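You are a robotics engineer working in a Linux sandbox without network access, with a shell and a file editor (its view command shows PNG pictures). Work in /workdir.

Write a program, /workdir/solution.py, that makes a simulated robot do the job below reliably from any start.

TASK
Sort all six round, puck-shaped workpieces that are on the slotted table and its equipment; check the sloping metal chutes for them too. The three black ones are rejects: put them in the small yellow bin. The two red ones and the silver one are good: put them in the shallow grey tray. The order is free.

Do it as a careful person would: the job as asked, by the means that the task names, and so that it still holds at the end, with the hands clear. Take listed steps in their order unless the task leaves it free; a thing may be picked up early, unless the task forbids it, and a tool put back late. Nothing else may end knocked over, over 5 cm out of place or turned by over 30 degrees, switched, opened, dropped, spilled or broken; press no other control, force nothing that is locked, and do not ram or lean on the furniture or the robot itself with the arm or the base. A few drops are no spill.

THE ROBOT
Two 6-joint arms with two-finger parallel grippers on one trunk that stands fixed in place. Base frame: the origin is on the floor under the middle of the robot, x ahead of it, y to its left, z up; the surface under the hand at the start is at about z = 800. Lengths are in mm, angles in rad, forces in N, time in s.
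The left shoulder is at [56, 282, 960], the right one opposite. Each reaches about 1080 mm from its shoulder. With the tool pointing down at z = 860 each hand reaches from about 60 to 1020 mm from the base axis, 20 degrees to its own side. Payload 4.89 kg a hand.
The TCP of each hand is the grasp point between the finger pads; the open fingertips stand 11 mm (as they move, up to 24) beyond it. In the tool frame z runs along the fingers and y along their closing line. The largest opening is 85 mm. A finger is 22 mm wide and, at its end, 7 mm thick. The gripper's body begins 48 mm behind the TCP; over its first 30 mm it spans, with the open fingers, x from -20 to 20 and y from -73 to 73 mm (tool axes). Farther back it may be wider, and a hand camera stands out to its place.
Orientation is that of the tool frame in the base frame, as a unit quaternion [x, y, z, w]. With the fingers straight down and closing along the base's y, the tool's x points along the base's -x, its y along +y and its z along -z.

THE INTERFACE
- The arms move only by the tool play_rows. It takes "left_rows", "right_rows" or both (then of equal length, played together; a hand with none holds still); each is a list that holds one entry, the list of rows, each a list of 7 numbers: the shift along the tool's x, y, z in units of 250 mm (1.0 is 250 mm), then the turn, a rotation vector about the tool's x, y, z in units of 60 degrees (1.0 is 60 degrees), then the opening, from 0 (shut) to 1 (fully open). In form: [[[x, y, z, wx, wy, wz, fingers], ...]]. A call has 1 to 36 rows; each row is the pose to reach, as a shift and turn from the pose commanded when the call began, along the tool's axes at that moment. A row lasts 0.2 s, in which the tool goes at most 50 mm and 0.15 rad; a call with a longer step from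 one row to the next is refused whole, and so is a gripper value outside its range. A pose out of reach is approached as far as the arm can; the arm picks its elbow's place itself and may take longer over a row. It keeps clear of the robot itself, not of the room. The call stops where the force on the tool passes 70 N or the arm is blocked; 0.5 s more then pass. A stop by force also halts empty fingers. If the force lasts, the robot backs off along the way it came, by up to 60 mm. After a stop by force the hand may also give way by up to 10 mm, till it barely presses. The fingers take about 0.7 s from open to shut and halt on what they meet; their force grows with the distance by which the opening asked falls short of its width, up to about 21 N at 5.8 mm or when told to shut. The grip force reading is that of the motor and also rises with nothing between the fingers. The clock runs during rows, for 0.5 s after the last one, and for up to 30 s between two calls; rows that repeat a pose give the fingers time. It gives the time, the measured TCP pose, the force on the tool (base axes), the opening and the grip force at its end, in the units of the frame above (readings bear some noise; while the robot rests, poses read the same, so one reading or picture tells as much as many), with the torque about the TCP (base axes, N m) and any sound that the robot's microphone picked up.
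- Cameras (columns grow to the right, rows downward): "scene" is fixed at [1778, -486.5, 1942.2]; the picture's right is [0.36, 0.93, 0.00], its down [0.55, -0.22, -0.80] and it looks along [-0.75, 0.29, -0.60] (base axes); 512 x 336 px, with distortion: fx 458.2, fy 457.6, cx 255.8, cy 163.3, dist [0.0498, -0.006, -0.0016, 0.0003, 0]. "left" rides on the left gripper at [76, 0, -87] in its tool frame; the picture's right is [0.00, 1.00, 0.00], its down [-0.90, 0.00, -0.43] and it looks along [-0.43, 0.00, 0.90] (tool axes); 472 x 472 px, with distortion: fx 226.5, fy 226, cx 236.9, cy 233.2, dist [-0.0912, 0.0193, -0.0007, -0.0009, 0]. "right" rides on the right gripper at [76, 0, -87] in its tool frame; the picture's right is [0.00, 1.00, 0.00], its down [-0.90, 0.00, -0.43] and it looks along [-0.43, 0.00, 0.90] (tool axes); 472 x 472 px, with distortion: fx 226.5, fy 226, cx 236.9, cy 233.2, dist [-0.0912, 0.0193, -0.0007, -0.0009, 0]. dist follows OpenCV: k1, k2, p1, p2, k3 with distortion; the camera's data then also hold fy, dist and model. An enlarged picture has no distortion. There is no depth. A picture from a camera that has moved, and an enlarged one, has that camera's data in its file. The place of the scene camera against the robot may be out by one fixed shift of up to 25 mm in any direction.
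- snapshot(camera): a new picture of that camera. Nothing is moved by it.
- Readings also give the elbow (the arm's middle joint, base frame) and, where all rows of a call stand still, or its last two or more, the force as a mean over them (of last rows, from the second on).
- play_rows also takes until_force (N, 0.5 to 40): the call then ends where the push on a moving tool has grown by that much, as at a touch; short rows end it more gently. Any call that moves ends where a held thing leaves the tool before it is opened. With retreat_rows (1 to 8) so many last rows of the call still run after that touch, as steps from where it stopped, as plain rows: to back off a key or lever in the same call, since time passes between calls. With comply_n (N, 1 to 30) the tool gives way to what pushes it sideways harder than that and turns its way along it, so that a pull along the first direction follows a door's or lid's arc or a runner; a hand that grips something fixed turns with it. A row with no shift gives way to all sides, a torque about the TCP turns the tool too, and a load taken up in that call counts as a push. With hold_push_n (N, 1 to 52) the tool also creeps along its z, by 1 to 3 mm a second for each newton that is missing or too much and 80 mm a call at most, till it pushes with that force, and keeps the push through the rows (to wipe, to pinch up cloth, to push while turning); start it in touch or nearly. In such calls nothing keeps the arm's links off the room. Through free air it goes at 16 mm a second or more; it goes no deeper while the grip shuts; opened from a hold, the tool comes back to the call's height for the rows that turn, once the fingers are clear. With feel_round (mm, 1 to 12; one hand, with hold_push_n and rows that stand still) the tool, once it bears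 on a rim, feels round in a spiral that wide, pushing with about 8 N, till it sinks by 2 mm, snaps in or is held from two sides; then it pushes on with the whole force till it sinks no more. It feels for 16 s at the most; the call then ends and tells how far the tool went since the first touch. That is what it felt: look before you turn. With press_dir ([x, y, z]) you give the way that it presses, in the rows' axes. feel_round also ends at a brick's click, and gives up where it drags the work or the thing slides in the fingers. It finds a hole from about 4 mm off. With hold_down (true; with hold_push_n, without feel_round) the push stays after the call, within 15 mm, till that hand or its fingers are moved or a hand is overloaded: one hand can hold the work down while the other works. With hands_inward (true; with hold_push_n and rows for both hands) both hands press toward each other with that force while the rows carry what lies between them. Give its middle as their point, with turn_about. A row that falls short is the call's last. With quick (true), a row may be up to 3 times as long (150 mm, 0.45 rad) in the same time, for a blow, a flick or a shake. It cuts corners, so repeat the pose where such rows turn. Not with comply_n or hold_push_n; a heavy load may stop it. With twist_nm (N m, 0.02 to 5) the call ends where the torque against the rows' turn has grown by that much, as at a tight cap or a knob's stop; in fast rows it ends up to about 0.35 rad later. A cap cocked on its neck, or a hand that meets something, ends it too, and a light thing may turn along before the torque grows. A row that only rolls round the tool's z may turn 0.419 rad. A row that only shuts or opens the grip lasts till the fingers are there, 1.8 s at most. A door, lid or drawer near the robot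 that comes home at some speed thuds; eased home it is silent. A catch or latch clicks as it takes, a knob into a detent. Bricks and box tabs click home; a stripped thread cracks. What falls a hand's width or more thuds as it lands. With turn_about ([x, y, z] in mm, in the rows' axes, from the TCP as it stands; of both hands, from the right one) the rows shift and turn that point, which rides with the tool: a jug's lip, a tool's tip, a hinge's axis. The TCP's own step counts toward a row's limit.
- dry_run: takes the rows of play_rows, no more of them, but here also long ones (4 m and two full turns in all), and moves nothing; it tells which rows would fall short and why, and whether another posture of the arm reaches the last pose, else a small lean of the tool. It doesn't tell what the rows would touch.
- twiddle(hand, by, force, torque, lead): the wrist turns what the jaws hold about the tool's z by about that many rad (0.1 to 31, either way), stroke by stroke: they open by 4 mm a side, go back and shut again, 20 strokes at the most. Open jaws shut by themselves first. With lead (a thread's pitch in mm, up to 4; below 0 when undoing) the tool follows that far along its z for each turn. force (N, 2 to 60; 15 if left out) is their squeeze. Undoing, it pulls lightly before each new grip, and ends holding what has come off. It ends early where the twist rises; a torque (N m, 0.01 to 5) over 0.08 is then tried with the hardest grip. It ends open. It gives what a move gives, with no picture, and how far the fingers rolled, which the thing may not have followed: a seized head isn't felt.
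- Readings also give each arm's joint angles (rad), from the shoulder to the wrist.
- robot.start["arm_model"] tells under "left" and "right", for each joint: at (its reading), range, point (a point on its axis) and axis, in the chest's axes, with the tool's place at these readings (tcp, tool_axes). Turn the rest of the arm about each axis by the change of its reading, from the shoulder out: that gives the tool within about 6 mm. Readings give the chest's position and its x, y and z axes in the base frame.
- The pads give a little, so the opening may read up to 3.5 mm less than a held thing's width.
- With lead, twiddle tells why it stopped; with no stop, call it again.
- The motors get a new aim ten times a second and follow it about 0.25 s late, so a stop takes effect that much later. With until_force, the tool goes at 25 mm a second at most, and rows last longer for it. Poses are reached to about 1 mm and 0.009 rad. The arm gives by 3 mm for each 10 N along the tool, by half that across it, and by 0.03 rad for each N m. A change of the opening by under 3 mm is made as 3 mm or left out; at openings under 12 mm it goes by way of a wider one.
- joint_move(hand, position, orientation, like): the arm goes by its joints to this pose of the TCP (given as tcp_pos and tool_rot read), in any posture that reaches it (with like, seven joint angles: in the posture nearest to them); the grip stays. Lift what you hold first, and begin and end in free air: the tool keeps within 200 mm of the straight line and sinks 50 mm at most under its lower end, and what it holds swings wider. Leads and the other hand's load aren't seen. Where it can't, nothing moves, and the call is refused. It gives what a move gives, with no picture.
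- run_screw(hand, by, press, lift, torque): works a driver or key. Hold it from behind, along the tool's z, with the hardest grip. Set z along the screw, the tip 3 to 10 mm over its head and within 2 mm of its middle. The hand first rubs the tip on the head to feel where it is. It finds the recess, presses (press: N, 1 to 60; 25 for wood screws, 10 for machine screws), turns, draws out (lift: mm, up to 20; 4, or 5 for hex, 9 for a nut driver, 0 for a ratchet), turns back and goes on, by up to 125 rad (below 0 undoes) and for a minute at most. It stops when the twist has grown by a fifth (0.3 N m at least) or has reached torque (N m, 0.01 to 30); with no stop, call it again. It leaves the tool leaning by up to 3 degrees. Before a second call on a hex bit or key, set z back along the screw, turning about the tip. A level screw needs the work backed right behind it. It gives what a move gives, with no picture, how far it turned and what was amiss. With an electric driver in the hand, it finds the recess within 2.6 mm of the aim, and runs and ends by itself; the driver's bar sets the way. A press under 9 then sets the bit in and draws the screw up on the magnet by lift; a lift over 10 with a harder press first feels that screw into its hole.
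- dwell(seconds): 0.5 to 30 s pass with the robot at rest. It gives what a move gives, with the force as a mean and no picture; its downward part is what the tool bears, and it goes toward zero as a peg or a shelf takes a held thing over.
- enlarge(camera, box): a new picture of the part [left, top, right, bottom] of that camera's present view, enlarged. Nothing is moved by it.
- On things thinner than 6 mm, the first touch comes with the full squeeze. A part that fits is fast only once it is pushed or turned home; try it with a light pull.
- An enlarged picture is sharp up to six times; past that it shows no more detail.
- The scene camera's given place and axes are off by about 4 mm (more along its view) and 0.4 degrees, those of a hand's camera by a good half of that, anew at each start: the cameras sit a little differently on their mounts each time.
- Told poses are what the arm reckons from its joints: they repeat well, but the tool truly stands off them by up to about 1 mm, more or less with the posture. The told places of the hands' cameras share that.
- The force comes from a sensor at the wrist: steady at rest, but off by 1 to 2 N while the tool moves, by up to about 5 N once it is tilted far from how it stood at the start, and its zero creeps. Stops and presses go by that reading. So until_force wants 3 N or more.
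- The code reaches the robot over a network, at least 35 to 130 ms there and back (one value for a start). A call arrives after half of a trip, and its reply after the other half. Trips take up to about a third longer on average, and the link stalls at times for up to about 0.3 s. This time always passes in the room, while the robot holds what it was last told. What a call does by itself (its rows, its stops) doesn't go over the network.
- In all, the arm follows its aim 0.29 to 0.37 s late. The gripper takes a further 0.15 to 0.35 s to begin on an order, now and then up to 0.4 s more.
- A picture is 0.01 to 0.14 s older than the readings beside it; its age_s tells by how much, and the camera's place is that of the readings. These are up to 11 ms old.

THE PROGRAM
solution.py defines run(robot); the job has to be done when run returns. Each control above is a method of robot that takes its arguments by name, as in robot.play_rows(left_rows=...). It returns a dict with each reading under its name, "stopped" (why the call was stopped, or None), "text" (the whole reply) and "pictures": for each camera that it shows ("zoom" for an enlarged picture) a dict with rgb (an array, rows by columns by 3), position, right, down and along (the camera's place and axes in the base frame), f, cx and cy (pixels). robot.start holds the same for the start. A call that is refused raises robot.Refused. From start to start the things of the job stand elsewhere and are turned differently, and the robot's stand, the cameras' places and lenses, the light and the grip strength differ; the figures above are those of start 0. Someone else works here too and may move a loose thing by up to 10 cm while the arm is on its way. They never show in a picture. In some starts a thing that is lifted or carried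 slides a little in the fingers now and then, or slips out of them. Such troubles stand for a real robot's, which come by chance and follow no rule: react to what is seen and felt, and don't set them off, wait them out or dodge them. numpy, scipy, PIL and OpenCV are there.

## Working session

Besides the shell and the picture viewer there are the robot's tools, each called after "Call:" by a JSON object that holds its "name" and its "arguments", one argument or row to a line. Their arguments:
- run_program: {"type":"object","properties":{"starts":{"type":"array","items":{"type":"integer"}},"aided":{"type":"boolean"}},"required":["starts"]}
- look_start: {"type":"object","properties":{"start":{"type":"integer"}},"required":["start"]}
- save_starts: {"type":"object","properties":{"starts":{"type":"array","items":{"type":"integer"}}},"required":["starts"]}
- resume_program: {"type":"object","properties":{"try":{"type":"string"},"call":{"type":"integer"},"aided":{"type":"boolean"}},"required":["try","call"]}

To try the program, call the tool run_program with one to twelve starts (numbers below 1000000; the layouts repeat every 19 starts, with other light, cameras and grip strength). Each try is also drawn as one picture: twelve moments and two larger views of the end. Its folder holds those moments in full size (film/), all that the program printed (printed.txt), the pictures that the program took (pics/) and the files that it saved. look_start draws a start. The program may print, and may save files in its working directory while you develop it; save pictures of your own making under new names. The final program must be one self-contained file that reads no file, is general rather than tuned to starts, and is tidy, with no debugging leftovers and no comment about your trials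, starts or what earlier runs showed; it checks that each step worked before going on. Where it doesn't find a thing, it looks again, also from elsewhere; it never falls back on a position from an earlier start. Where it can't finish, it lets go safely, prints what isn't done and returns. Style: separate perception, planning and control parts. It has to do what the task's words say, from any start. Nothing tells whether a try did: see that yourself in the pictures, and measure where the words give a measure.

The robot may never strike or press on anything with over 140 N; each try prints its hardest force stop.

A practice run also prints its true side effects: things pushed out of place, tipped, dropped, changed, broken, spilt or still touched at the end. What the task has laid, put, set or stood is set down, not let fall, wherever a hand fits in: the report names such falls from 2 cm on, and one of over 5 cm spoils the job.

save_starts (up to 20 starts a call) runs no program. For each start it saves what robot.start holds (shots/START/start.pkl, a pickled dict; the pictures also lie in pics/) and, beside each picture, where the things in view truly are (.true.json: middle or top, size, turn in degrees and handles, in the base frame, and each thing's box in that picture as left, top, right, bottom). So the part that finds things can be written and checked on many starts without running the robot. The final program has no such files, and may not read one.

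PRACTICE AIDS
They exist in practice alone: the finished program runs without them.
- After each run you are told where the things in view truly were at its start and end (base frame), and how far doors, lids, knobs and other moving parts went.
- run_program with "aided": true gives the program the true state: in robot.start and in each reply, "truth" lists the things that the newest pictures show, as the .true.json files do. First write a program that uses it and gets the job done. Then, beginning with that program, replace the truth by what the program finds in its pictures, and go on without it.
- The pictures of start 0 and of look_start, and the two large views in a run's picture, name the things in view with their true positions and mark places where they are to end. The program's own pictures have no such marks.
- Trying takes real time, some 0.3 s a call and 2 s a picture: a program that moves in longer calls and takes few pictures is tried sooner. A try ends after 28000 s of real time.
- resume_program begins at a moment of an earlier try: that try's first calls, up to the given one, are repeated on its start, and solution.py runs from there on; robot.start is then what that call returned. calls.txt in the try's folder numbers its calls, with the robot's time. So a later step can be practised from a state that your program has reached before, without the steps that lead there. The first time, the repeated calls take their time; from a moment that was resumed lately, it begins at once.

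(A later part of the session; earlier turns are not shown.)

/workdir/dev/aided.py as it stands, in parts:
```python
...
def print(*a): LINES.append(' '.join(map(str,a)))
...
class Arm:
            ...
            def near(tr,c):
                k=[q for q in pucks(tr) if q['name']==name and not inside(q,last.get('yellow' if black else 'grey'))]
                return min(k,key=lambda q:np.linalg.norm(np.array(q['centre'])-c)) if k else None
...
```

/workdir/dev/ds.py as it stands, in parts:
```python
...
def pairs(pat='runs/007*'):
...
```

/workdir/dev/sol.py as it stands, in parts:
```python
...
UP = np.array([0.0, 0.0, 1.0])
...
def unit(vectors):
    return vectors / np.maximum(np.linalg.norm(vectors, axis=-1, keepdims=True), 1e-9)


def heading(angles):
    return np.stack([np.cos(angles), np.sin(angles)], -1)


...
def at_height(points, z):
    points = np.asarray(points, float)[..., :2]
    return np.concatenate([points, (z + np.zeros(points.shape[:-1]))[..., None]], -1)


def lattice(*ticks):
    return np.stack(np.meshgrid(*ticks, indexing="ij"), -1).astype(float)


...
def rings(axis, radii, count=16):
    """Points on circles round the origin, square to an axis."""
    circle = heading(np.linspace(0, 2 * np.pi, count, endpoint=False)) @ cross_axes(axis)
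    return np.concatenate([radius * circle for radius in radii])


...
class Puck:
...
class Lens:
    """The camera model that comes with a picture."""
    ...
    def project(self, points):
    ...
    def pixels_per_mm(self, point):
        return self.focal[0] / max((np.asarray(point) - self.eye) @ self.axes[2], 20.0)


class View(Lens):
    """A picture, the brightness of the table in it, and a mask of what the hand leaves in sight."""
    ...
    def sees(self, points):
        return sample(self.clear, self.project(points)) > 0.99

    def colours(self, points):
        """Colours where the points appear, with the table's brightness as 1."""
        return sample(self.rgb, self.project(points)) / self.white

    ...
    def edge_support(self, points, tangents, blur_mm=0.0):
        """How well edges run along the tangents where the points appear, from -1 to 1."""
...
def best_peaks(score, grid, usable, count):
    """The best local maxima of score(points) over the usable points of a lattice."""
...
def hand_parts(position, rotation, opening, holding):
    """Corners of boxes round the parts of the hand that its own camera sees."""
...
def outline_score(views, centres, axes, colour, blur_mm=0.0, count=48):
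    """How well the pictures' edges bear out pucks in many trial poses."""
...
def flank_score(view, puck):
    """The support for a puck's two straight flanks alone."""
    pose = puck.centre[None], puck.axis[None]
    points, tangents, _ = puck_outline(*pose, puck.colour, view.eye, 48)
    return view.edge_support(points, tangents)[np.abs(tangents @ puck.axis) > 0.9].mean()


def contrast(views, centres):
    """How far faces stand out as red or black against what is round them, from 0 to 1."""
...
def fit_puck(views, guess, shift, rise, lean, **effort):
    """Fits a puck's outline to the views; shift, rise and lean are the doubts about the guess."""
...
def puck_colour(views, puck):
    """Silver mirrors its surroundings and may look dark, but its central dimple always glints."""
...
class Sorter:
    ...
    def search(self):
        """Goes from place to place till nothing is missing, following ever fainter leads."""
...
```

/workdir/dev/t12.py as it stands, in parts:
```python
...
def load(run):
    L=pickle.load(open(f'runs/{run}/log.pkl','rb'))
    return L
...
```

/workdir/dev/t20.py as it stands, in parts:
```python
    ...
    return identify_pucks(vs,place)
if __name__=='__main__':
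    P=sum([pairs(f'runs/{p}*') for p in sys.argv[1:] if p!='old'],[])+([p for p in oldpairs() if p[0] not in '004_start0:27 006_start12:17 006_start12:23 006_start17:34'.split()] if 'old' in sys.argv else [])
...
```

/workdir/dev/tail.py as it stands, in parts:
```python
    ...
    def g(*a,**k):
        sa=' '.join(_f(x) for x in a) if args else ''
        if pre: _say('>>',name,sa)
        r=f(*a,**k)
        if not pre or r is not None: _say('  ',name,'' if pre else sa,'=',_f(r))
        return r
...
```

```bash
cd /workdir; cat > dev/ev.sh <<'E'
#!/bin/sh
grep -n ">> turn\|plan_turn\|has_dimple\|NOT SEEN\|SHORT\|>> lose\|TRUTH\|left the tool\|blocked\|set_down  =\|>> pick\|>> put_aside\|DROP" runs/$1/lines.txt | sed "s/('grey[^)]*)[^)]*),\? \?//g; s/, None)/)/g; s/'//g" | grep -v "TRUTH \[\]" | cut -c1-170
E
chmod +x dev/ev.sh; dev/ev.sh 021_start22 | head -90
```

```text
4:      TRUTH [(black , (356, 270, 811), 0), (black , (872, -130, 843), 0), (black , (872, -173, 852), 30), (red wo, (298, 146, 812), 0), (red wo, (477, 172, 812), 0), (s
68:>> pick  left <red [296.4, 145.6, 813.4] t0 s0.70> <yaw 0>
78:>> turn  left <red [297.4, 145.9, 813.4] t0I s0.70> <yaw 0>
79:   plan_turn  = [[330.0, 110.0], 0.90, [0.6, 0.8, 0.3]]
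89:   set_down  = True
94:      TRUTH [(red wo, (328, 102, 820), 90)]
101:>> pick  left <black [354.5, 269.7, 812.4] t0 s0.71> <yaw 0>
111:>> turn  left <black [355.1, 269.9, 812.4] t0I s0.71> <yaw 0>
112:   plan_turn  = [[630.0, 30.0], 0.30, [0.9, 0.3, 0.3]]
123:   set_down  = True
128:      TRUTH [(black , (619, 26, 820), 90)]
133:>> lose  [<black [627.0, 30.2, 808.5] t0I s0.71>] [627.0, 30.2, 808.5]
134:NOT SEEN
137:>> pick  right <silver [363.2, -25.2, 813.7] t0 s0.47> <yaw 12>
147:>> turn  right <silver [363.3, -25.3, 813.7] t0I s0.47> <yaw 12>
148:   plan_turn  = [[730.0, 150.0], -1.20, [0.4, -0.9, 0.3]]
152:      #92 t184.8 r n11 [725.8, 165.7, 907.4] w40.0 F[0.0, 0.1, -2.3] STOP stopped in row 10 (right hand): the arm was blocked (forearm
154:      #93 t188.6 r n29 [728.3, 178.5, 903.2] w40.0 F[-0.1, 0.0, -1.9] STOP stopped in row 13 (right hand): the arm was blocked (forearm
160:      TRUTH [(silver, (716, 213, 812), 0)]
164:>> lose  [<silver [363.3, -25.3, 813.7] t0I s0.47>] [363.3, -25.3, 813.7]
165:NOT SEEN
172:>> pick  right <black [871.1, -130.3, 842.7] t0 s0.51> <yaw -88>
187:      TRUTH [(black , (492, -33, 878), 0)]
194:   set_down  = True
197:      TRUTH [(black , (492, -33, 815), 0)]
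209:>> pick  left <red [475.5, 171.9, 813.3] t0 s0.73> <yaw 0>
223:      TRUTH [(red wo, (389, 433, 864), 0)]
230:   set_down  = True
233:      TRUTH [(red wo, (389, 433, 816), 0)]
247:   has_dimple [v42, v43] <black [871.3, -173.4, 851.2] t29 s0.45> = True
249:>> pick  right <black [871.3, -173.4, 851.2] t29 s0.44> <yaw 4>
264:      TRUTH [(black , (462, 5, 877), 2)]
271:   set_down  = True
274:      TRUTH [(black , (462, 5, 815), 0)]
288:>> lose  [<silver [363.3, -25.3, 813.7] t0I s0.47>] [363.3, -25.3, 813.7]
329:   has_dimple [v70, v71] <silver [714.6, 212.5, 812.1] t0 s0.53> = True
332:>> pick  left <silver [714.6, 212.5, 812.1] t0 s0.53> <yaw 0>
346:      TRUTH [(silver, (390, 501, 866), 0)]
353:   set_down  = True
356:      TRUTH [(silver, (391, 500, 816), 0)]
370:>> lose  [<black [627.0, 30.2, 808.5] t0I s0.71>] [627.0, 30.2, 808.5]
538:>> pick  left <red [327.0, 101.0, 819.6] t90 s0.70> <yaw 52>
548:>> turn  left <red [327.7, 101.3, 819.6] t90 s0.70> <yaw 52>
549:   plan_turn  = [[330.0, 110.0], 0.90, [0.5, 0.7, 0.5]]
559:   set_down  = True
565:      TRUTH [(red wo, (325, 103, 812), 180)]
570:   has_dimple [v158, v159] <red [323.7, 102.6, 813.5] t0 s0.74> = False
572:>> pick  left <red [323.7, 102.6, 813.5] t0I s0.70> <yaw 0>
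582:>> turn  left <red [324.4, 102.7, 813.5] t0I s0.70> <yaw 0>
583:   plan_turn  = [[330.0, 110.0], 0.90, [0.6, 0.8, 0.3]]
593:   set_down  = True
599:      TRUTH [(red wo, (325, 103, 820), 90)]
606:>> pick  left <red [323.7, 102.5, 820.9] t89 s0.70> <yaw 52>
616:>> turn  left <red [324.3, 102.1, 820.9] t89 s0.70> <yaw 52>
617:   plan_turn  = [[330.0, 110.0], 0.90, [0.5, 0.7, 0.5]]
627:   set_down  = True
633:      TRUTH [(red wo, (324, 102, 812), 0)]
638:   has_dimple [v164, v165] <red [322.2, 102.1, 813.0] t0 s0.75> = True
640:>> pick  left <red [322.2, 102.1, 813.0] t0 s0.70> <yaw 0>
654:      TRUTH [(red wo, (391, 561, 866), 1)]
661:   set_down  = True
664:      TRUTH [(red wo, (391, 561, 816), 0)]
```

```bash
cd /workdir; sed -n '124,166p' runs/021_start22/lines.txt | cut -c1-220; for r in 26 34 48; do echo == $r; dev/ev.sh 021_start$r | grep -v "pick\|set_down  = True" | grep -v ", 8[5-9][0-9]), [0-9])\]" | head -60; done
```

```text
   turn  = True
>> inspect  left [627.0, 30.2, 808.5]
      #78 t150.3 l n13 [626.5, 30.9, 923.2] w47.2 F[0.4, -0.1, 0.1] 
      #79 t152.6 l n8 [616.7, 89.3, 1100.1] w85.2 F[0.6, -0.9, 0.0] 
      TRUTH [('black ', (619, 26, 820), 90, None)]
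      #81 t154.5 l n5 [616.8, -39.6, 1099.9] w85.2 F[0.2, 0.4, -0.1] 
   puck_leads  = [<black [616.1, 25.3, 808.5] t0 s0.32>, <silver [610.3, 52.0, 883.1] t0 s0.13>, <silver [651.6, 9.1, 874.1] t0 s0.11>]
     is_puck <black [616.9, 25.3, 821.1] t90 s0.51> con 0.52 plain 0.30 False
   identify_pucks [v29, v30] [627.0, 30.2, 808.5] = []
>> lose  [<black [627.0, 30.2, 808.5] t0I s0.71>] [627.0, 30.2, 808.5]
NOT SEEN
      #83 t160.5 l n16 [451.0, 540.4, 1099.4] w85.2 F[0.6, -0.8, 0.2] 
   plan_grasp  = <yaw 12>
>> pick  right <silver [363.2, -25.2, 813.7] t0 s0.47> <yaw 12>
      #84 t163.7 r n12 [363.1, -24.9, 1100.2] w85.2 F[-0.8, -0.4, -0.3] 
      #85 t165.6 r n6 [362.8, -24.8, 961.0] w54.5 F[-0.3, -0.1, 0.3] 
      #86 t169.7 r n9 [364.2, -26.2, 880.2] w54.0 F[-0.5, 0.0, 0.6] 
     is_puck <silver [363.3, -25.3, 813.7] t0 s0.48> con 0.00 plain 0.09 True
   sight_puck v31 <silver [363.2, -25.2, 813.7] t0 s0.47> = [363.3, -25.3, 813.7]
      #88 t172.6 r n10 [362.8, -24.6, 830.2] w54.0 F[-0.1, -0.2, 0.2] 
      #89 t174.0 r n1 [362.7, -24.7, 830.3] w40.0 F[-0.1, -0.2, 0.6] 
      #90 t176.8 r n6 [362.7, -25.1, 881.0] w40.0 F[-0.5, -0.5, -1.2] 
   pick  = True
>> turn  right <silver [363.3, -25.3, 813.7] t0I s0.47> <yaw 12>
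   plan_turn  = [[730.0, 150.0], -1.20, [0.4, -0.9, 0.3]]
>> carry  right <silver [363.3, -25.3, 813.7] t0I s0.47> <yaw 12> [730.0, 150.0] -1.20
      #91 t181.4 r n19 [729.7, 149.5, 883.3] w40.0 F[0.0, -0.5, -0.6] 
   carry  = True
      #92 t184.8 r n11 [725.8, 165.7, 907.4] w40.0 F[0.0, 0.1, -2.3] STOP stopped in row 10 (right hand): the arm was blocked (forearm
   turn  = False
      #93 t188.6 r n29 [728.3, 178.5, 903.2] w40.0 F[-0.1, 0.0, -1.9] STOP stopped in row 13 (right hand): the arm was blocked (forearm
      #94 t190.0 r n1 [728.5, 178.7, 902.9] w53.6 F[0.1, 0.1, -1.2] 
      #95 t191.9 r n6 [728.3, 178.7, 953.4] w53.6 F[-0.2, -0.1, -1.5] 
>> inspect  right [363.3, -25.3, 813.7]
      #96 t195.5 r n14 [707.9, 160.8, 983.2] w53.6 F[-0.8, 0.4, 0.2] 
      #97 t198.9 r n13 [353.4, 34.0, 1099.8] w85.2 F[-0.2, -0.5, 0.0] 
      TRUTH [('silver', (716, 213, 812), 0, None)]
      #99 t200.7 r n5 [353.5, -94.9, 1100.6] w85.2 F[-0.2, 0.2, 0.2] 
   puck_leads  = [<silver [318.1, -59.0, 885.8] t0 s0.06>, <silver [320.7, -22.2, 868.1] t0 s0.04>, <silver [350.1, -35.5, 881.8] t0 s0.01>]
   identify_pucks [v32, v33] [363.3, -25.3, 813.7] = []
>> lose  [<silver [363.3, -25.3, 813.7] t0I s0.47>] [363.3, -25.3, 813.7]
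NOT SEEN
>> transfer  <black [871.1, -130.3, 842.7] t0 s0.51>
== 26
4:      TRUTH [(black , (499, 278, 811), 0), (black , (872, -181, 843), 0), (black , (872, -223, 852), 30), (red wo, (328, 103, 812), 0), (red wo, (481, 166, 812), 0), (s
83:>> turn  left <red [328.2, 102.6, 813.0] t0I s0.75> <yaw 0>
84:   plan_turn  = [[650.0, -50.0], 1.20, [0.4, 0.9, 0.3]]
99:      TRUTH [(red wo, (645, -55, 820), 90)]
116:>> turn  left <silver [432.4, 99.5, 814.8] t0I s0.55> <yaw 0>
117:   plan_turn  = [[330.0, 110.0], -0.30, [0.9, -0.3, 0.3]]
132:      TRUTH [(silver, (321, 115, 820), 90)]
136:>> lose  [<silver [329.9, 109.6, 809.6] t0I s0.55>] [329.9, 109.6, 809.6]
137:NOT SEEN
149:>> turn  left <black [499.1, 277.5, 812.4] t0I s0.75> <yaw 0>
150:   plan_turn  = [[370.0, 490.0], 1.20, [0.4, 0.9, 0.3]]
166:      TRUTH [(black , (365, 477, 820), 90)]
172:>> lose  [<black [369.1, 489.5, 808.5] t0I s0.75>] [369.1, 489.5, 808.5]
173:NOT SEEN
204:      TRUTH [(red wo, (356, 235, 816), 0)]
241:      TRUTH [(black , (452, -56, 815), 0)]
255:   has_dimple [v42, v43] <black [871.6, -224.3, 852.8] t30 s0.58> = True
282:      TRUTH [(black , (500, -48, 815), 0)]
296:>> lose  [<silver [329.9, 109.6, 809.6] t0I s0.55>] [329.9, 109.6, 809.6]
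439:   has_dimple [v112, v113] <black [500.4, -47.9, 816.0] t0 s0.64> = True
549:>> turn  left <black [366.8, 479.4, 813.8] t82 s0.75> <yaw 72>
550:   plan_turn  = [[290.0, 610.0], -0.60, [0.7, -0.5, 0.5]]
566:      TRUTH [(black , (283, 615, 811), 180)]
571:   has_dimple [v148, v149] <black [283.4, 616.7, 810.2] t0 s0.67> = False
583:>> turn  left <black [284.0, 616.1, 810.2] t0I s0.75> <yaw 0>
584:   plan_turn  = [[290.0, 610.0], -0.60, [0.8, -0.5, 0.3]]
600:      TRUTH [(black , (284, 614, 820), 90)]
617:>> turn  left <black [284.3, 615.5, 818.3] t89 s0.75> <yaw -36>
618:   plan_turn  = [[290.0, 610.0], -0.60, [0.7, -0.5, 0.5]]
634:      TRUTH [(black , (282, 615, 811), 0)]
639:   has_dimple [v154, v155] <black [282.2, 616.4, 810.4] t0 s0.65> = True
665:      TRUTH [(black , (483, -93, 815), 0)]
694:>> turn  left <red [645.4, -55.5, 818.8] t88 s0.75> <yaw 68>
695:   plan_turn  = [[650.0, -50.0], 1.20, [0.3, 0.8, 0.5]]
711:      TRUTH [(red wo, (647, -57, 812), 180)]
716:   has_dimple [v162, v163] <red [646.5, -57.0, 813.0] t0 s0.78> = False
728:>> turn  left <red [647.0, -58.0, 813.0] t0I s0.75> <yaw 0>
729:   plan_turn  = [[650.0, -50.0], 1.20, [0.4, 0.9, 0.3]]
745:      TRUTH [(red wo, (649, -56, 820), 90)]
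762:>> turn  left <red [649.4, -56.6, 819.5] t88 s0.75> <yaw 68>
763:   plan_turn  = [[650.0, -50.0], 1.20, [0.3, 0.8, 0.5]]
779:      TRUTH [(red wo, (650, -54, 812), 0)]
784:   has_dimple [v168, v169] <red [650.2, -54.0, 812.6] t0 s0.75> = True
810:      TRUTH [(red wo, (356, 301, 816), 0)]
== 34
4:      TRUTH [(black , (236, -33, 811), 0), (black , (822, -231, 843), 0), (black , (822, -273, 852), 30), (red wo, (374, 119, 812), 0), (red wo, (458, 212, 812), 0), (s
79:>> turn  right <black [235.3, -32.9, 812.7] t0I s0.67> <yaw 0>
80:   plan_turn  = [[530.0, -90.0], 0.00, [1.0, 0.0, 0.3]]
96:      TRUTH [(black , (519, -88, 820), 90)]
114:>> turn  left <red [374.2, 119.1, 811.1] t0I s0.78> <yaw 0>
115:   plan_turn  = [[290.0, 130.0], -1.20, [0.4, -0.9, 0.3]]
130:      TRUTH [(red wo, (284, 137, 820), 90)]
148:>> turn  right <silver [459.2, -29.9, 814.0] t0I s0.51> <yaw 0>
149:   plan_turn  = [[590.0, -30.0], -0.30, [0.9, -0.3, 0.3]]
164:      TRUTH [(silver, (581, -31, 820), 90)]
168:>> lose  [<silver [589.4, -30.4, 809.6] t0I s0.51>] [589.4, -30.4, 809.6]
169:NOT SEEN
201:      TRUTH [(black , (399, -216, 815), 0)]
237:      TRUTH [(red wo, (342, 376, 816), 0)]
252:   has_dimple [v42, v43] <black [821.2, -272.3, 852.0] t30 s0.58> = True
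267:      #151 t315.5 r n20 [700.0, -90.2, 881.5] w0.0 F[-0.3, 0.1, -0.3] STOP stopped in row 7 (right hand): the held thing left the tool;
269:>> lose  [<black [821.2, -272.4, 852.0] t30 s0.58>] [700.0, -90.2, 881.5]
272:      TRUTH [(black , (774, -94, 811), 0)]
282:   has_dimple [v48, v49] <black [773.5, -92.8, 812.2] t0 s0.74> = True
315:      TRUTH [(black , (379, -171, 815), 0)]
329:>> lose  [<silver [589.4, -30.4, 809.6] t0I s0.51>] [589.4, -30.4, 809.6]
511:   has_dimple [v129, v130] <black [398.7, -214.8, 817.7] t0 s0.72> = True
543:   has_dimple [v140, v141] <red [343.8, 377.0, 816.0] t0 s0.69> = True
559:   has_dimple [v147, v148] <red [343.3, 377.4, 816.7] t0 s0.77> = True
566:   has_dimple [v149, v150] <red [343.3, 377.3, 816.8] t0 s0.74> = True
616:>> turn  left <red [285.3, 136.0, 817.6] t88 s0.78> <yaw -68>
617:   plan_turn  = [[290.0, 130.0], -0.60, [0.7, -0.5, 0.5]]
633:      TRUTH [(red wo, (280, 135, 812), 180)]
638:   has_dimple [v165, v166] <red [282.9, 135.2, 811.5] t0 s0.73> = False
650:>> turn  left <red [281.5, 135.4, 811.5] t0I s0.78> <yaw 0>
651:   plan_turn  = [[290.0, 130.0], -0.60, [0.8, -0.5, 0.3]]
667:      TRUTH [(red wo, (283, 126, 820), 90)]
685:>> turn  left <red [284.2, 126.8, 818.6] t89 s0.78> <yaw -36>
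686:   plan_turn  = [[290.0, 130.0], -0.60, [0.7, -0.5, 0.5]]
702:      TRUTH [(red wo, (285, 137, 812), 0)]
707:   has_dimple [v171, v172] <red [287.5, 137.2, 811.7] t0 s0.75> = True
733:      TRUTH [(red wo, (342, 313, 816), 0)]
760:>> turn  right <black [523.7, -87.1, 820.0] t79 s0.67> <yaw 0>
761:   plan_turn  = [[530.0, -90.0], 0.00, [0.8, 0.0, 0.5]]
777:      TRUTH [(black , (515, -90, 811), 180), (silver, (582, -30, 820), 90)]
782:   has_dimple [v179, v180] <black [514.5, -88.7, 812.9] t0 s0.75> = False
794:>> turn  right <black [514.1, -89.5, 812.9] t0I s0.67> <yaw 0>
795:   plan_turn  = [[510.0, -90.0], 0.00, [1.0, 0.0, 0.3]]
811:      TRUTH [(black , (501, -90, 820), 90), (silver, (584, -29, 820), 90)]
828:>> turn  right <black [500.2, -89.1, 822.2] t88 s0.67> <yaw 0>
829:   plan_turn  = [[510.0, -90.0], 0.00, [0.8, 0.0, 0.5]]
845:      TRUTH [(black , (500, -90, 811), 0)]
850:   has_dimple [v185, v186] <black [499.7, -89.2, 812.8] t0 s0.74> = True
876:      TRUTH [(black , (425, -174, 815), 0)]
== 48
4:      TRUTH [(black , (425, 198, 811), 0), (black , (822, -181, 843), 0), (black , (822, -223, 852), 30), (red wo, (327, 223, 812), 0), (red wo, (437, 8, 812), 0), (sil
79:>> turn  left <silver [250.4, 221.2, 811.2] t0I s0.49> <yaw 0>
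80:   plan_turn  = [[530.0, -10.0], 0.00, [1.0, 0.0, 0.3]]
95:      TRUTH [(silver, (524, -9, 820), 90)]
99:>> lose  [<silver [530.5, -9.1, 809.6] t0I s0.49>] [530.5, -9.1, 809.6]
100:NOT SEEN
106:      TRUTH [(red wo, (294, 180, 812), 0)]
120:>> turn  left <black [424.8, 198.2, 811.3] t0I s0.76> <yaw 0>
121:   plan_turn  = [[610.0, -70.0], 1.20, [0.4, 0.9, 0.3]]
137:      TRUTH [(black , (621, -54, 811), 180)]
142:   has_dimple [v30, v31] <black [621.0, -52.7, 811.0] t0 s0.65> = False
181:      TRUTH [(red wo, (342, 469, 816), 0)]
218:      TRUTH [(black , (284, -13, 815), 0)]
232:   has_dimple [v41, v42] <black [821.8, -223.3, 851.0] t30 s0.49> = True
259:      TRUTH [(black , (316, 20, 815), 0)]
273:   has_dimple [v46, v47] <black [620.9, -52.7, 809.8] t0 s0.64> = False
285:>> turn  right <black [619.9, -53.0, 809.8] t0I s0.76> <yaw 0>
286:   plan_turn  = [[610.0, -70.0], 1.20, [0.4, 0.9, 0.3]]
302:      TRUTH [(black , (605, -79, 821), 82)]
319:>> turn  right <black [604.1, -79.4, 815.7] t83 s0.76> <yaw 68>
320:   plan_turn  = [[610.0, -70.0], 1.20, [0.3, 0.8, 0.5]]
336:      TRUTH [(black , (609, -74, 813), 4)]
341:   has_dimple [v52, v53] <black [608.6, -73.1, 813.2] t0 s0.62> = True
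360:   has_dimple [v55, v56] <black [608.7, -72.9, 813.5] t0 s0.50> = True
361:>> lose  [<silver [530.5, -9.1, 809.6] t0I s0.49>] [530.5, -9.1, 809.6]
437:   has_dimple [v89, v90] <black [608.9, -72.9, 812.3] t0 s0.66> = True
451:   has_dimple [v93, v94] <black [608.6, -73.7, 812.6] t0 s0.61> = True
580:>> lose  [<red [327.0, 223.9, 812.8] t0 s0.72>] [327.0, 223.9, 812.8]
694:   has_dimple [v193, v194] <silver [551.9, 217.0, 904.1] t32 s0.44> = False
721:      TRUTH [(red wo, (341, 404, 816), 0)]
738:>> lose  [<silver [551.9, 217.0, 904.1] t32I s0.44>] [551.9, 217.0, 904.1]
870:   has_dimple [v258, v259] <black [608.9, -73.6, 811.8] t0 s0.64> = True
910:   has_dimple [v274, v275] <black [608.7, -73.1, 812.5] t0 s0.66> = True
936:      TRUTH [(black , (329, -28, 815), 0)]
```

```bash
cd /workdir; cat > dev/t27.py <<'E'
"""collect all inspect pairs with the truth known at that time -> dev/pairs.pkl"""
import pickle,sys,glob,re,numpy as np
sys.path.insert(0,'dev')
from sol import *
out=[]
for r in sys.argv[2:]:
    L=pickle.load(open(r+'/log.pkl','rb'))
    for line in open(r+'/lines.txt'):
        m=re.search(r'identify_pucks \[v(\d+), v(\d+)\] \[(.*?)\]',line)
        if not m: continue
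        ids=[int(m[1]),int(m[2])]; c=np.array(eval(m[3]))
        if L[ids[0]]['truth'] is None: continue
        T={(t['name'].split()[0],tuple(map(float,t['centre'])),t['tilt']) for i in ids for t in L[i]['truth'] or [] if 'work' in t['name']}
        out.append(dict(run=r,ids=ids,ents=[{k:v for k,v in L[i].items() if k!='truth'} for i in ids],place=c,T=list(T)))
pickle.dump(out,open(sys.argv[1],'wb')); print(len(out))
E
python3 dev/t27.py dev/pairs.pkl runs/021_* runs/010_start8 runs/011_start{13,24,37,6} runs/009_start{0,5} runs/013_start{28,56}; ls -la dev/pairs.pkl
cat > dev/t28.py <<'E'
import pickle,sys,numpy as np
sys.path.insert(0,'dev')
from sol import *
from PIL import Image, ImageDraw
P=pickle.load(open('dev/pairs.pkl','rb')); tiles=[]
for n,c in enumerate(P):
    for col,ce,tilt in c['T']:
        ce=np.array(ce)
        if 50<tilt<130 and np.abs(ce-c['place'])[:2].max()<48:
            print(n,c['run'][5:],c['ids'],col,ce,tilt,end='; ')
            if col not in sys.argv[1:]: continue
            for e in c['ents']:
                ln=Lens(e['pic']); px=ln.project(ce); s=ln.pixels_per_mm(ce)
                im=Image.fromarray(np.asarray(e['pic']['rgb'],np.uint8)).crop(tuple(np.r_[px-40*s,px+40*s].astype(int))).resize((180,180),Image.BICUBIC)
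                ImageDraw.Draw(im).text((2,2),f'{n}',fill=(0,255,0)); tiles.append(im)
tiles=tiles[:40]
W=Image.new('RGB',(8*182,182*((len(tiles)+7)//8)))
for j,t in enumerate(tiles): W.paste(t,(j%8*182,j//8*182))
W.save('dev/v1.png')
E
python3 dev/t28.py silver black | sed 's/021_start//g'
```

```text
288
-rw-r--r-- 1 agent agent 385418658 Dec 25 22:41 dev/pairs.pkl
5 22 [26, 27] red [328. 102. 820.] 90; 6 22 [29, 30] black [619.  26. 820.] 90; 11 22 [75, 76] black [619.  26. 820.] 90; 13 22 [97, 98] black [619.  26. 820.] 90; 21 22 [131, 132] black [619.  26. 820.] 90; 27 22 [155, 156] red [328. 102. 820.] 90; 29 22 [161, 162] red [325. 103. 820.] 90; 36 26 [26, 27] red [645. -55. 820.] 90; 37 26 [29, 30] silver [321. 115. 820.] 90; 38 26 [32, 33] black [365. 477. 820.] 90; 40 26 [47, 48] silver [321. 115. 820.] 90; 65 26 [145, 146] black [365. 477. 820.] 90; 67 26 [151, 152] black [284. 614. 820.] 90; 69 26 [159, 160] red [645. -55. 820.] 90; 71 26 [165, 166] red [649. -56. 820.] 90; 78 34 [26, 27] black [519. -88. 820.] 90; 79 34 [29, 30] red [284. 137. 820.] 90; 80 34 [32, 33] silver [581. -31. 820.] 90; 83 34 [54, 55] silver [581. -31. 820.] 90; 93 34 [104, 105] silver [581. -31. 820.] 90; 113 34 [162, 163] red [284. 137. 820.] 90; 115 34 [168, 169] red [283. 126. 820.] 90; 117 34 [176, 177] black [519. -88. 820.] 90; 119 34 [182, 183] black [501. -90. 820.] 90; 126 48 [26, 27] silver [524.  -9. 820.] 90; 130 48 [49, 50] black [605. -79. 821.] 82; 132 48 [55, 56] silver [524.  -9. 820.] 90; 225 010_start8 [223, 224] black [234. -60. 820.] 90; 226 010_start8 [225, 226] black [234. -60. 820.] 90; 227 010_start8 [245, 246] black [234. -60. 820.] 90; 228 010_start8 [247, 248] black [234. -60. 820.] 90; 
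```

View /workdir/dev/v1.png

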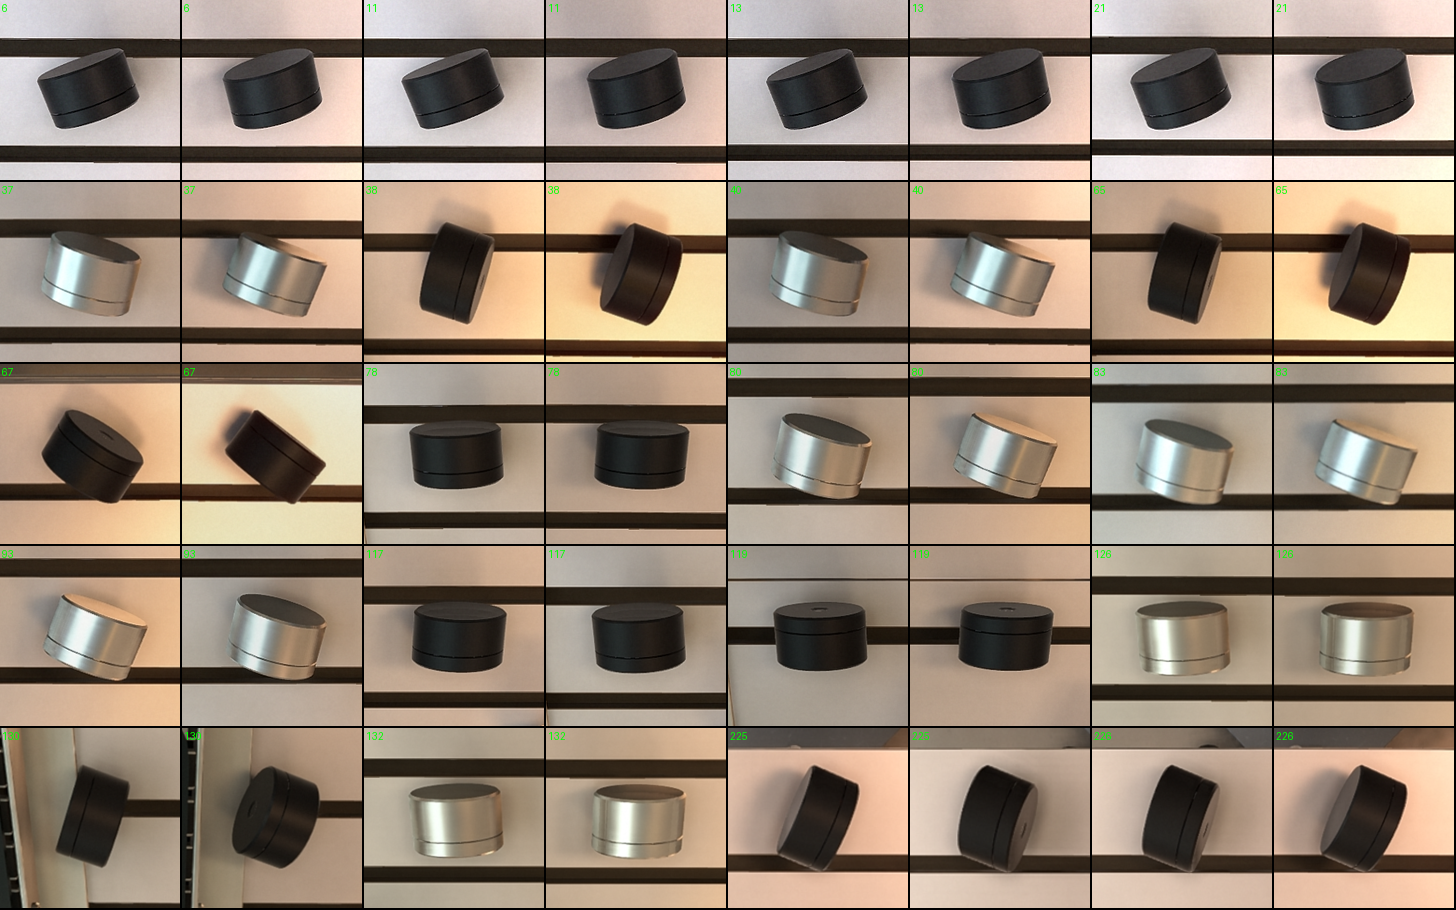

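```bash
cd /workdir; cat > dev/t29.py <<'E'
import pickle,sys,time,numpy as np
sys.path.insert(0,'dev')
from sol import *
from multiprocessing import Pool
def mk(e): return View(e['pic'],e['white'],hand_parts(e['p'],e['R'],e['w'],e['holding']))
P=pickle.load(open('dev/pairs.pkl','rb'))
def wall(view,p,levels,n=15,arc=.7):
    s=view.eye-p.centre; tw=unit(s-(s@p.axis)*p.axis); ac=np.cross(p.axis,tw); a=np.linspace(-arc,arc,n)[:,None]
    return p.centre+20*(np.cos(a)*tw+np.sin(a)*ac)+np.asarray(levels)[:,None,None]*p.axis, np.cos(a)*ac-np.sin(a)*tw
def work(n):
    c=P[n]; V=[mk(e) for e in c['ents']]; near=c['place']
    area=near[:2]+np.array([[-48.],[49.]])
    grid=lattice(*(np.arange(l,h,4.) for l,h in area.T),np.radians(np.arange(0,180,15)))
    def like(q): return outline_score(V,at_height(q,821.),at_height(heading(q[:,2]),0.),'silver',2.0,24)
    usable=np.all([v.sees(at_height(grid,821.)+k) for v in V for k in rings(UP,[15],4)],0)
    out=[]
    for q in best_peaks(like,grid,usable,4):
        p=Puck('silver',at_height(q,821.),at_height(heading(q[2]),0.)); p.colour=puck_colour(V,p)
        p=fit_puck(V,p,2.5,3.0,.1,rounds=10,count=80)
        p.colour=puck_colour(V,p); p=fit_puck(V,p,1.,1.5,.04,rounds=10,count=80)
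        o=outline_score(V,p.centre[None],p.axis[None],p.colour)[0]; fl=np.mean([flank_score(v,p) for v in V])
        lv=np.arange(-9,9.1,.5); g=0; sup=0
        for v in V:
            pts,tg=wall(v,p,lv); I=np.log(v.colours(pts).mean(-1)+.05); g=g+np.median(np.minimum(I[:-6],I[6:])-I[3:-3],1)/2
            sup=sup+v.edge_support(pts,np.broadcast_to(tg,pts.shape)).mean(1)/2
        m=[t for t in c['T'] if np.linalg.norm(np.array(t[1])-p.centre)<8 and 50<t[2]<130]
        up=[t for t in c['T'] if np.linalg.norm((np.array(t[1])-p.centre)[:2])<30]
        out.append(dict(n=n,p=p,o=o,fl=fl,con=contrast(V,p.centre[None])[0],g=g.max(),gz=lv[3:-3][g.argmax()],mid=sup[np.abs(lv)<3].mean(),true=m[0][0] if m else None,near=bool(up)))
    return out
if __name__=='__main__':
    with Pool(2) as pool: R=sum(pool.map(work,range(len(P)),4),[])
    pickle.dump(R,open('dev/ly.pkl','wb'))
E
time python3 dev/t29.py; cat > dev/t30.py <<'E'
import pickle,sys,numpy as np
sys.path.insert(0,'dev')
from sol import *
R=pickle.load(open('dev/ly.pkl','rb'))
f=lambda r:f"{r['n']} {r['p'].colour[:3]} {r['true']} {r['p'].centre.round()} t{np.degrees(r['p'].tilt):.0f} o{r['o']:.2f} fl{r['fl']:.2f} con{r['con']:.2f} g{r['g']:.2f}@{r['gz']} mid{r['mid']:.2f} {'N' if r['near'] else ''}"
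best={}
for r in R:
    if r['true'] and r['o']>best.get(r['n'],{'o':0})['o']: best[r['n']]=r
for r in best.values(): print(f(r))
print('false')
for r in sorted([r for r in R if not r['true'] and r['n'] not in best],key=lambda r:-min(r['o'],r['fl']))[:22]: print(f(r))
E
python3 dev/t30.py
```

```text
5 red red [327. 101. 820.] t89 o0.58 fl0.75 con0.95 g0.30@6.5 mid-0.14 N
6 bla black [617.  25. 821.] t90 o0.51 fl0.65 con0.52 g0.78@5.5 mid-0.19 N
11 bla black [617.  25. 820.] t90 o0.56 fl0.70 con0.54 g1.02@5.5 mid-0.17 N
13 bla black [617.  26. 821.] t88 o0.56 fl0.65 con0.53 g0.64@-4.0 mid-0.15 N
21 bla black [617.  25. 821.] t88 o0.60 fl0.68 con0.48 g0.56@-4.5 mid-0.16 N
27 red red [327. 101. 820.] t90 o0.57 fl0.68 con0.95 g0.30@6.5 mid-0.15 N
29 red red [324. 102. 821.] t89 o0.57 fl0.72 con0.95 g0.35@-5.0 mid-0.16 N
36 red red [644. -55. 820.] t88 o0.61 fl0.72 con0.96 g0.25@-5.0 mid-0.15 N
37 sil silver [321. 115. 821.] t89 o0.56 fl0.66 con0.00 g0.41@-5.5 mid-0.34 N
38 bla black [367. 478. 815.] t90 o0.57 fl0.77 con0.69 g0.23@3.5 mid-0.18 N
40 sil silver [321. 115. 822.] t88 o0.52 fl0.60 con0.00 g0.37@-5.5 mid-0.35 N
54 bla black [364. 474. 819.] t78 o0.37 fl0.73 con0.56 g0.14@-4.5 mid-0.26 N
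65 bla black [367. 478. 815.] t90 o0.56 fl0.76 con0.67 g0.29@3.5 mid-0.21 N
67 bla black [284. 615. 818.] t89 o0.58 fl0.53 con0.68 g0.43@-3.5 mid-0.13 N
69 red red [645. -55. 819.] t88 o0.66 fl0.76 con0.96 g0.18@-5.0 mid-0.16 N
71 red red [648. -56. 820.] t88 o0.59 fl0.70 con0.96 g0.24@6.5 mid-0.13 N
78 bla black [516. -87. 821.] t81 o0.57 fl0.54 con0.67 g0.40@-5.0 mid-0.25 N
79 red red [287. 137. 815.] t90 o0.60 fl0.73 con0.96 g0.00@6.0 mid-0.19 N
80 sil silver [581. -30. 822.] t88 o0.58 fl0.55 con0.00 g0.36@-5.5 mid-0.36 N
83 sil silver [584. -30. 820.] t89 o0.58 fl0.60 con0.00 g0.30@-5.5 mid-0.35 N
93 sil silver [581. -30. 820.] t88 o0.62 fl0.61 con0.00 g0.45@-5.5 mid-0.40 N
113 red red [287. 137. 818.] t88 o0.60 fl0.77 con0.97 g0.17@-5.0 mid-0.19 N
115 red red [285. 127. 819.] t89 o0.60 fl0.67 con0.93 g0.21@-5.0 mid-0.18 N
117 bla black [518. -87. 821.] t88 o0.58 fl0.69 con0.61 g0.56@-4.0 mid-0.22 N
119 bla black [500. -89. 822.] t88 o0.58 fl0.65 con0.80 g0.64@4.5 mid-0.22 N
132 sil silver [524.  -8. 819.] t89 o0.53 fl0.56 con0.00 g0.23@-6.0 mid-0.41 N
139 sil silver [523. -12. 824.] t89 o0.44 fl0.49 con0.00 g0.20@6.5 mid-0.44 N
175 sil silver [523. -10. 823.] t90 o0.47 fl0.43 con0.00 g0.25@-5.5 mid-0.41 N
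225 bla black [235. -61. 814.] t90 o0.54 fl0.56 con0.77 g0.19@-5.5 mid-0.15 N
226 bla black [235. -61. 813.] t90 o0.54 fl0.54 con0.75 g0.18@-3.5 mid-0.17 N
227 bla black [235. -61. 813.] t90 o0.54 fl0.54 con0.77 g0.20@-3.5 mid-0.18 N
228 bla black [235. -61. 812.] t90 o0.54 fl0.54 con0.76 g0.22@-3.5 mid-0.15 N
false
157 sil None [528. 478. 813.] t89 o0.53 fl0.63 con0.05 g0.03@-2.0 mid0.19 
168 sil None [528. 479. 814.] t89 o0.52 fl0.63 con0.03 g0.03@-1.5 mid0.21 
108 sil None [379. 435. 808.] t82 o0.51 fl0.77 con0.00 g0.02@-5.5 mid0.21 
112 sil None [380. 184. 812.] t83 o0.50 fl0.95 con0.00 g-0.00@1.0 mid0.00 
173 sil None [379. 529. 804.] t81 o0.50 fl0.72 con0.00 g0.01@-7.0 mid0.18 
107 sil None [380. 436. 802.] t82 o0.50 fl0.67 con0.00 g-0.00@7.0 mid0.17 
270 sil None [ 277. -230.  808.] t88 o0.49 fl0.75 con0.00 g0.01@-2.0 mid0.08 
173 sil None [328. 528. 813.] t81 o0.49 fl0.72 con0.00 g0.03@-3.5 mid0.23 
108 sil None [330. 434. 815.] t82 o0.49 fl0.65 con0.00 g0.02@-2.5 mid0.23 
107 sil None [329. 435. 810.] t82 o0.48 fl0.70 con0.00 g0.03@-4.5 mid0.21 
88 sil None [580.  35. 810.] t82 o0.48 fl0.85 con0.00 g-0.00@1.5 mid0.01 
207 sil None [944. -77. 820.] t84 o0.62 fl0.48 con0.12 g-0.01@-5.5 mid-0.05 
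105 sil None [329. 434. 810.] t81 o0.47 fl0.54 con0.00 g0.03@-4.0 mid0.21 
22 sil None [ 674. -205.  817.] t84 o0.49 fl0.46 con0.00 g0.00@-5.0 mid-0.01 
150 sil None [378. 529. 805.] t82 o0.46 fl0.55 con0.00 g0.05@-7.0 mid0.20 
235 sil None [328. 306. 805.] t88 o0.46 fl0.96 con0.00 g0.01@7.5 mid0.27 
249 sil None [377.   7. 807.] t89 o0.45 fl0.50 con0.00 g0.02@5.0 mid0.24 
82 sil None [ 778. -126.  805.] t86 o0.45 fl0.70 con0.00 g0.07@-3.5 mid0.20 
269 sil None [ 822. -171.  818.] t90 o0.44 fl0.56 con0.00 g-0.00@7.5 mid0.01 
242 sil None [378.   6. 815.] t86 o0.44 fl0.55 con0.02 g0.02@-2.0 mid0.20 
191 sil None [ 825. -122.  814.] t90 o0.44 fl0.50 con0.00 g0.00@0.5 mid0.01 
157 sil None [573. 478. 824.] t89 o0.44 fl0.53 con0.12 g0.03@1.5 mid0.26 
real	2m11.621s
user	4m2.144s
sys	0m17.392s
```

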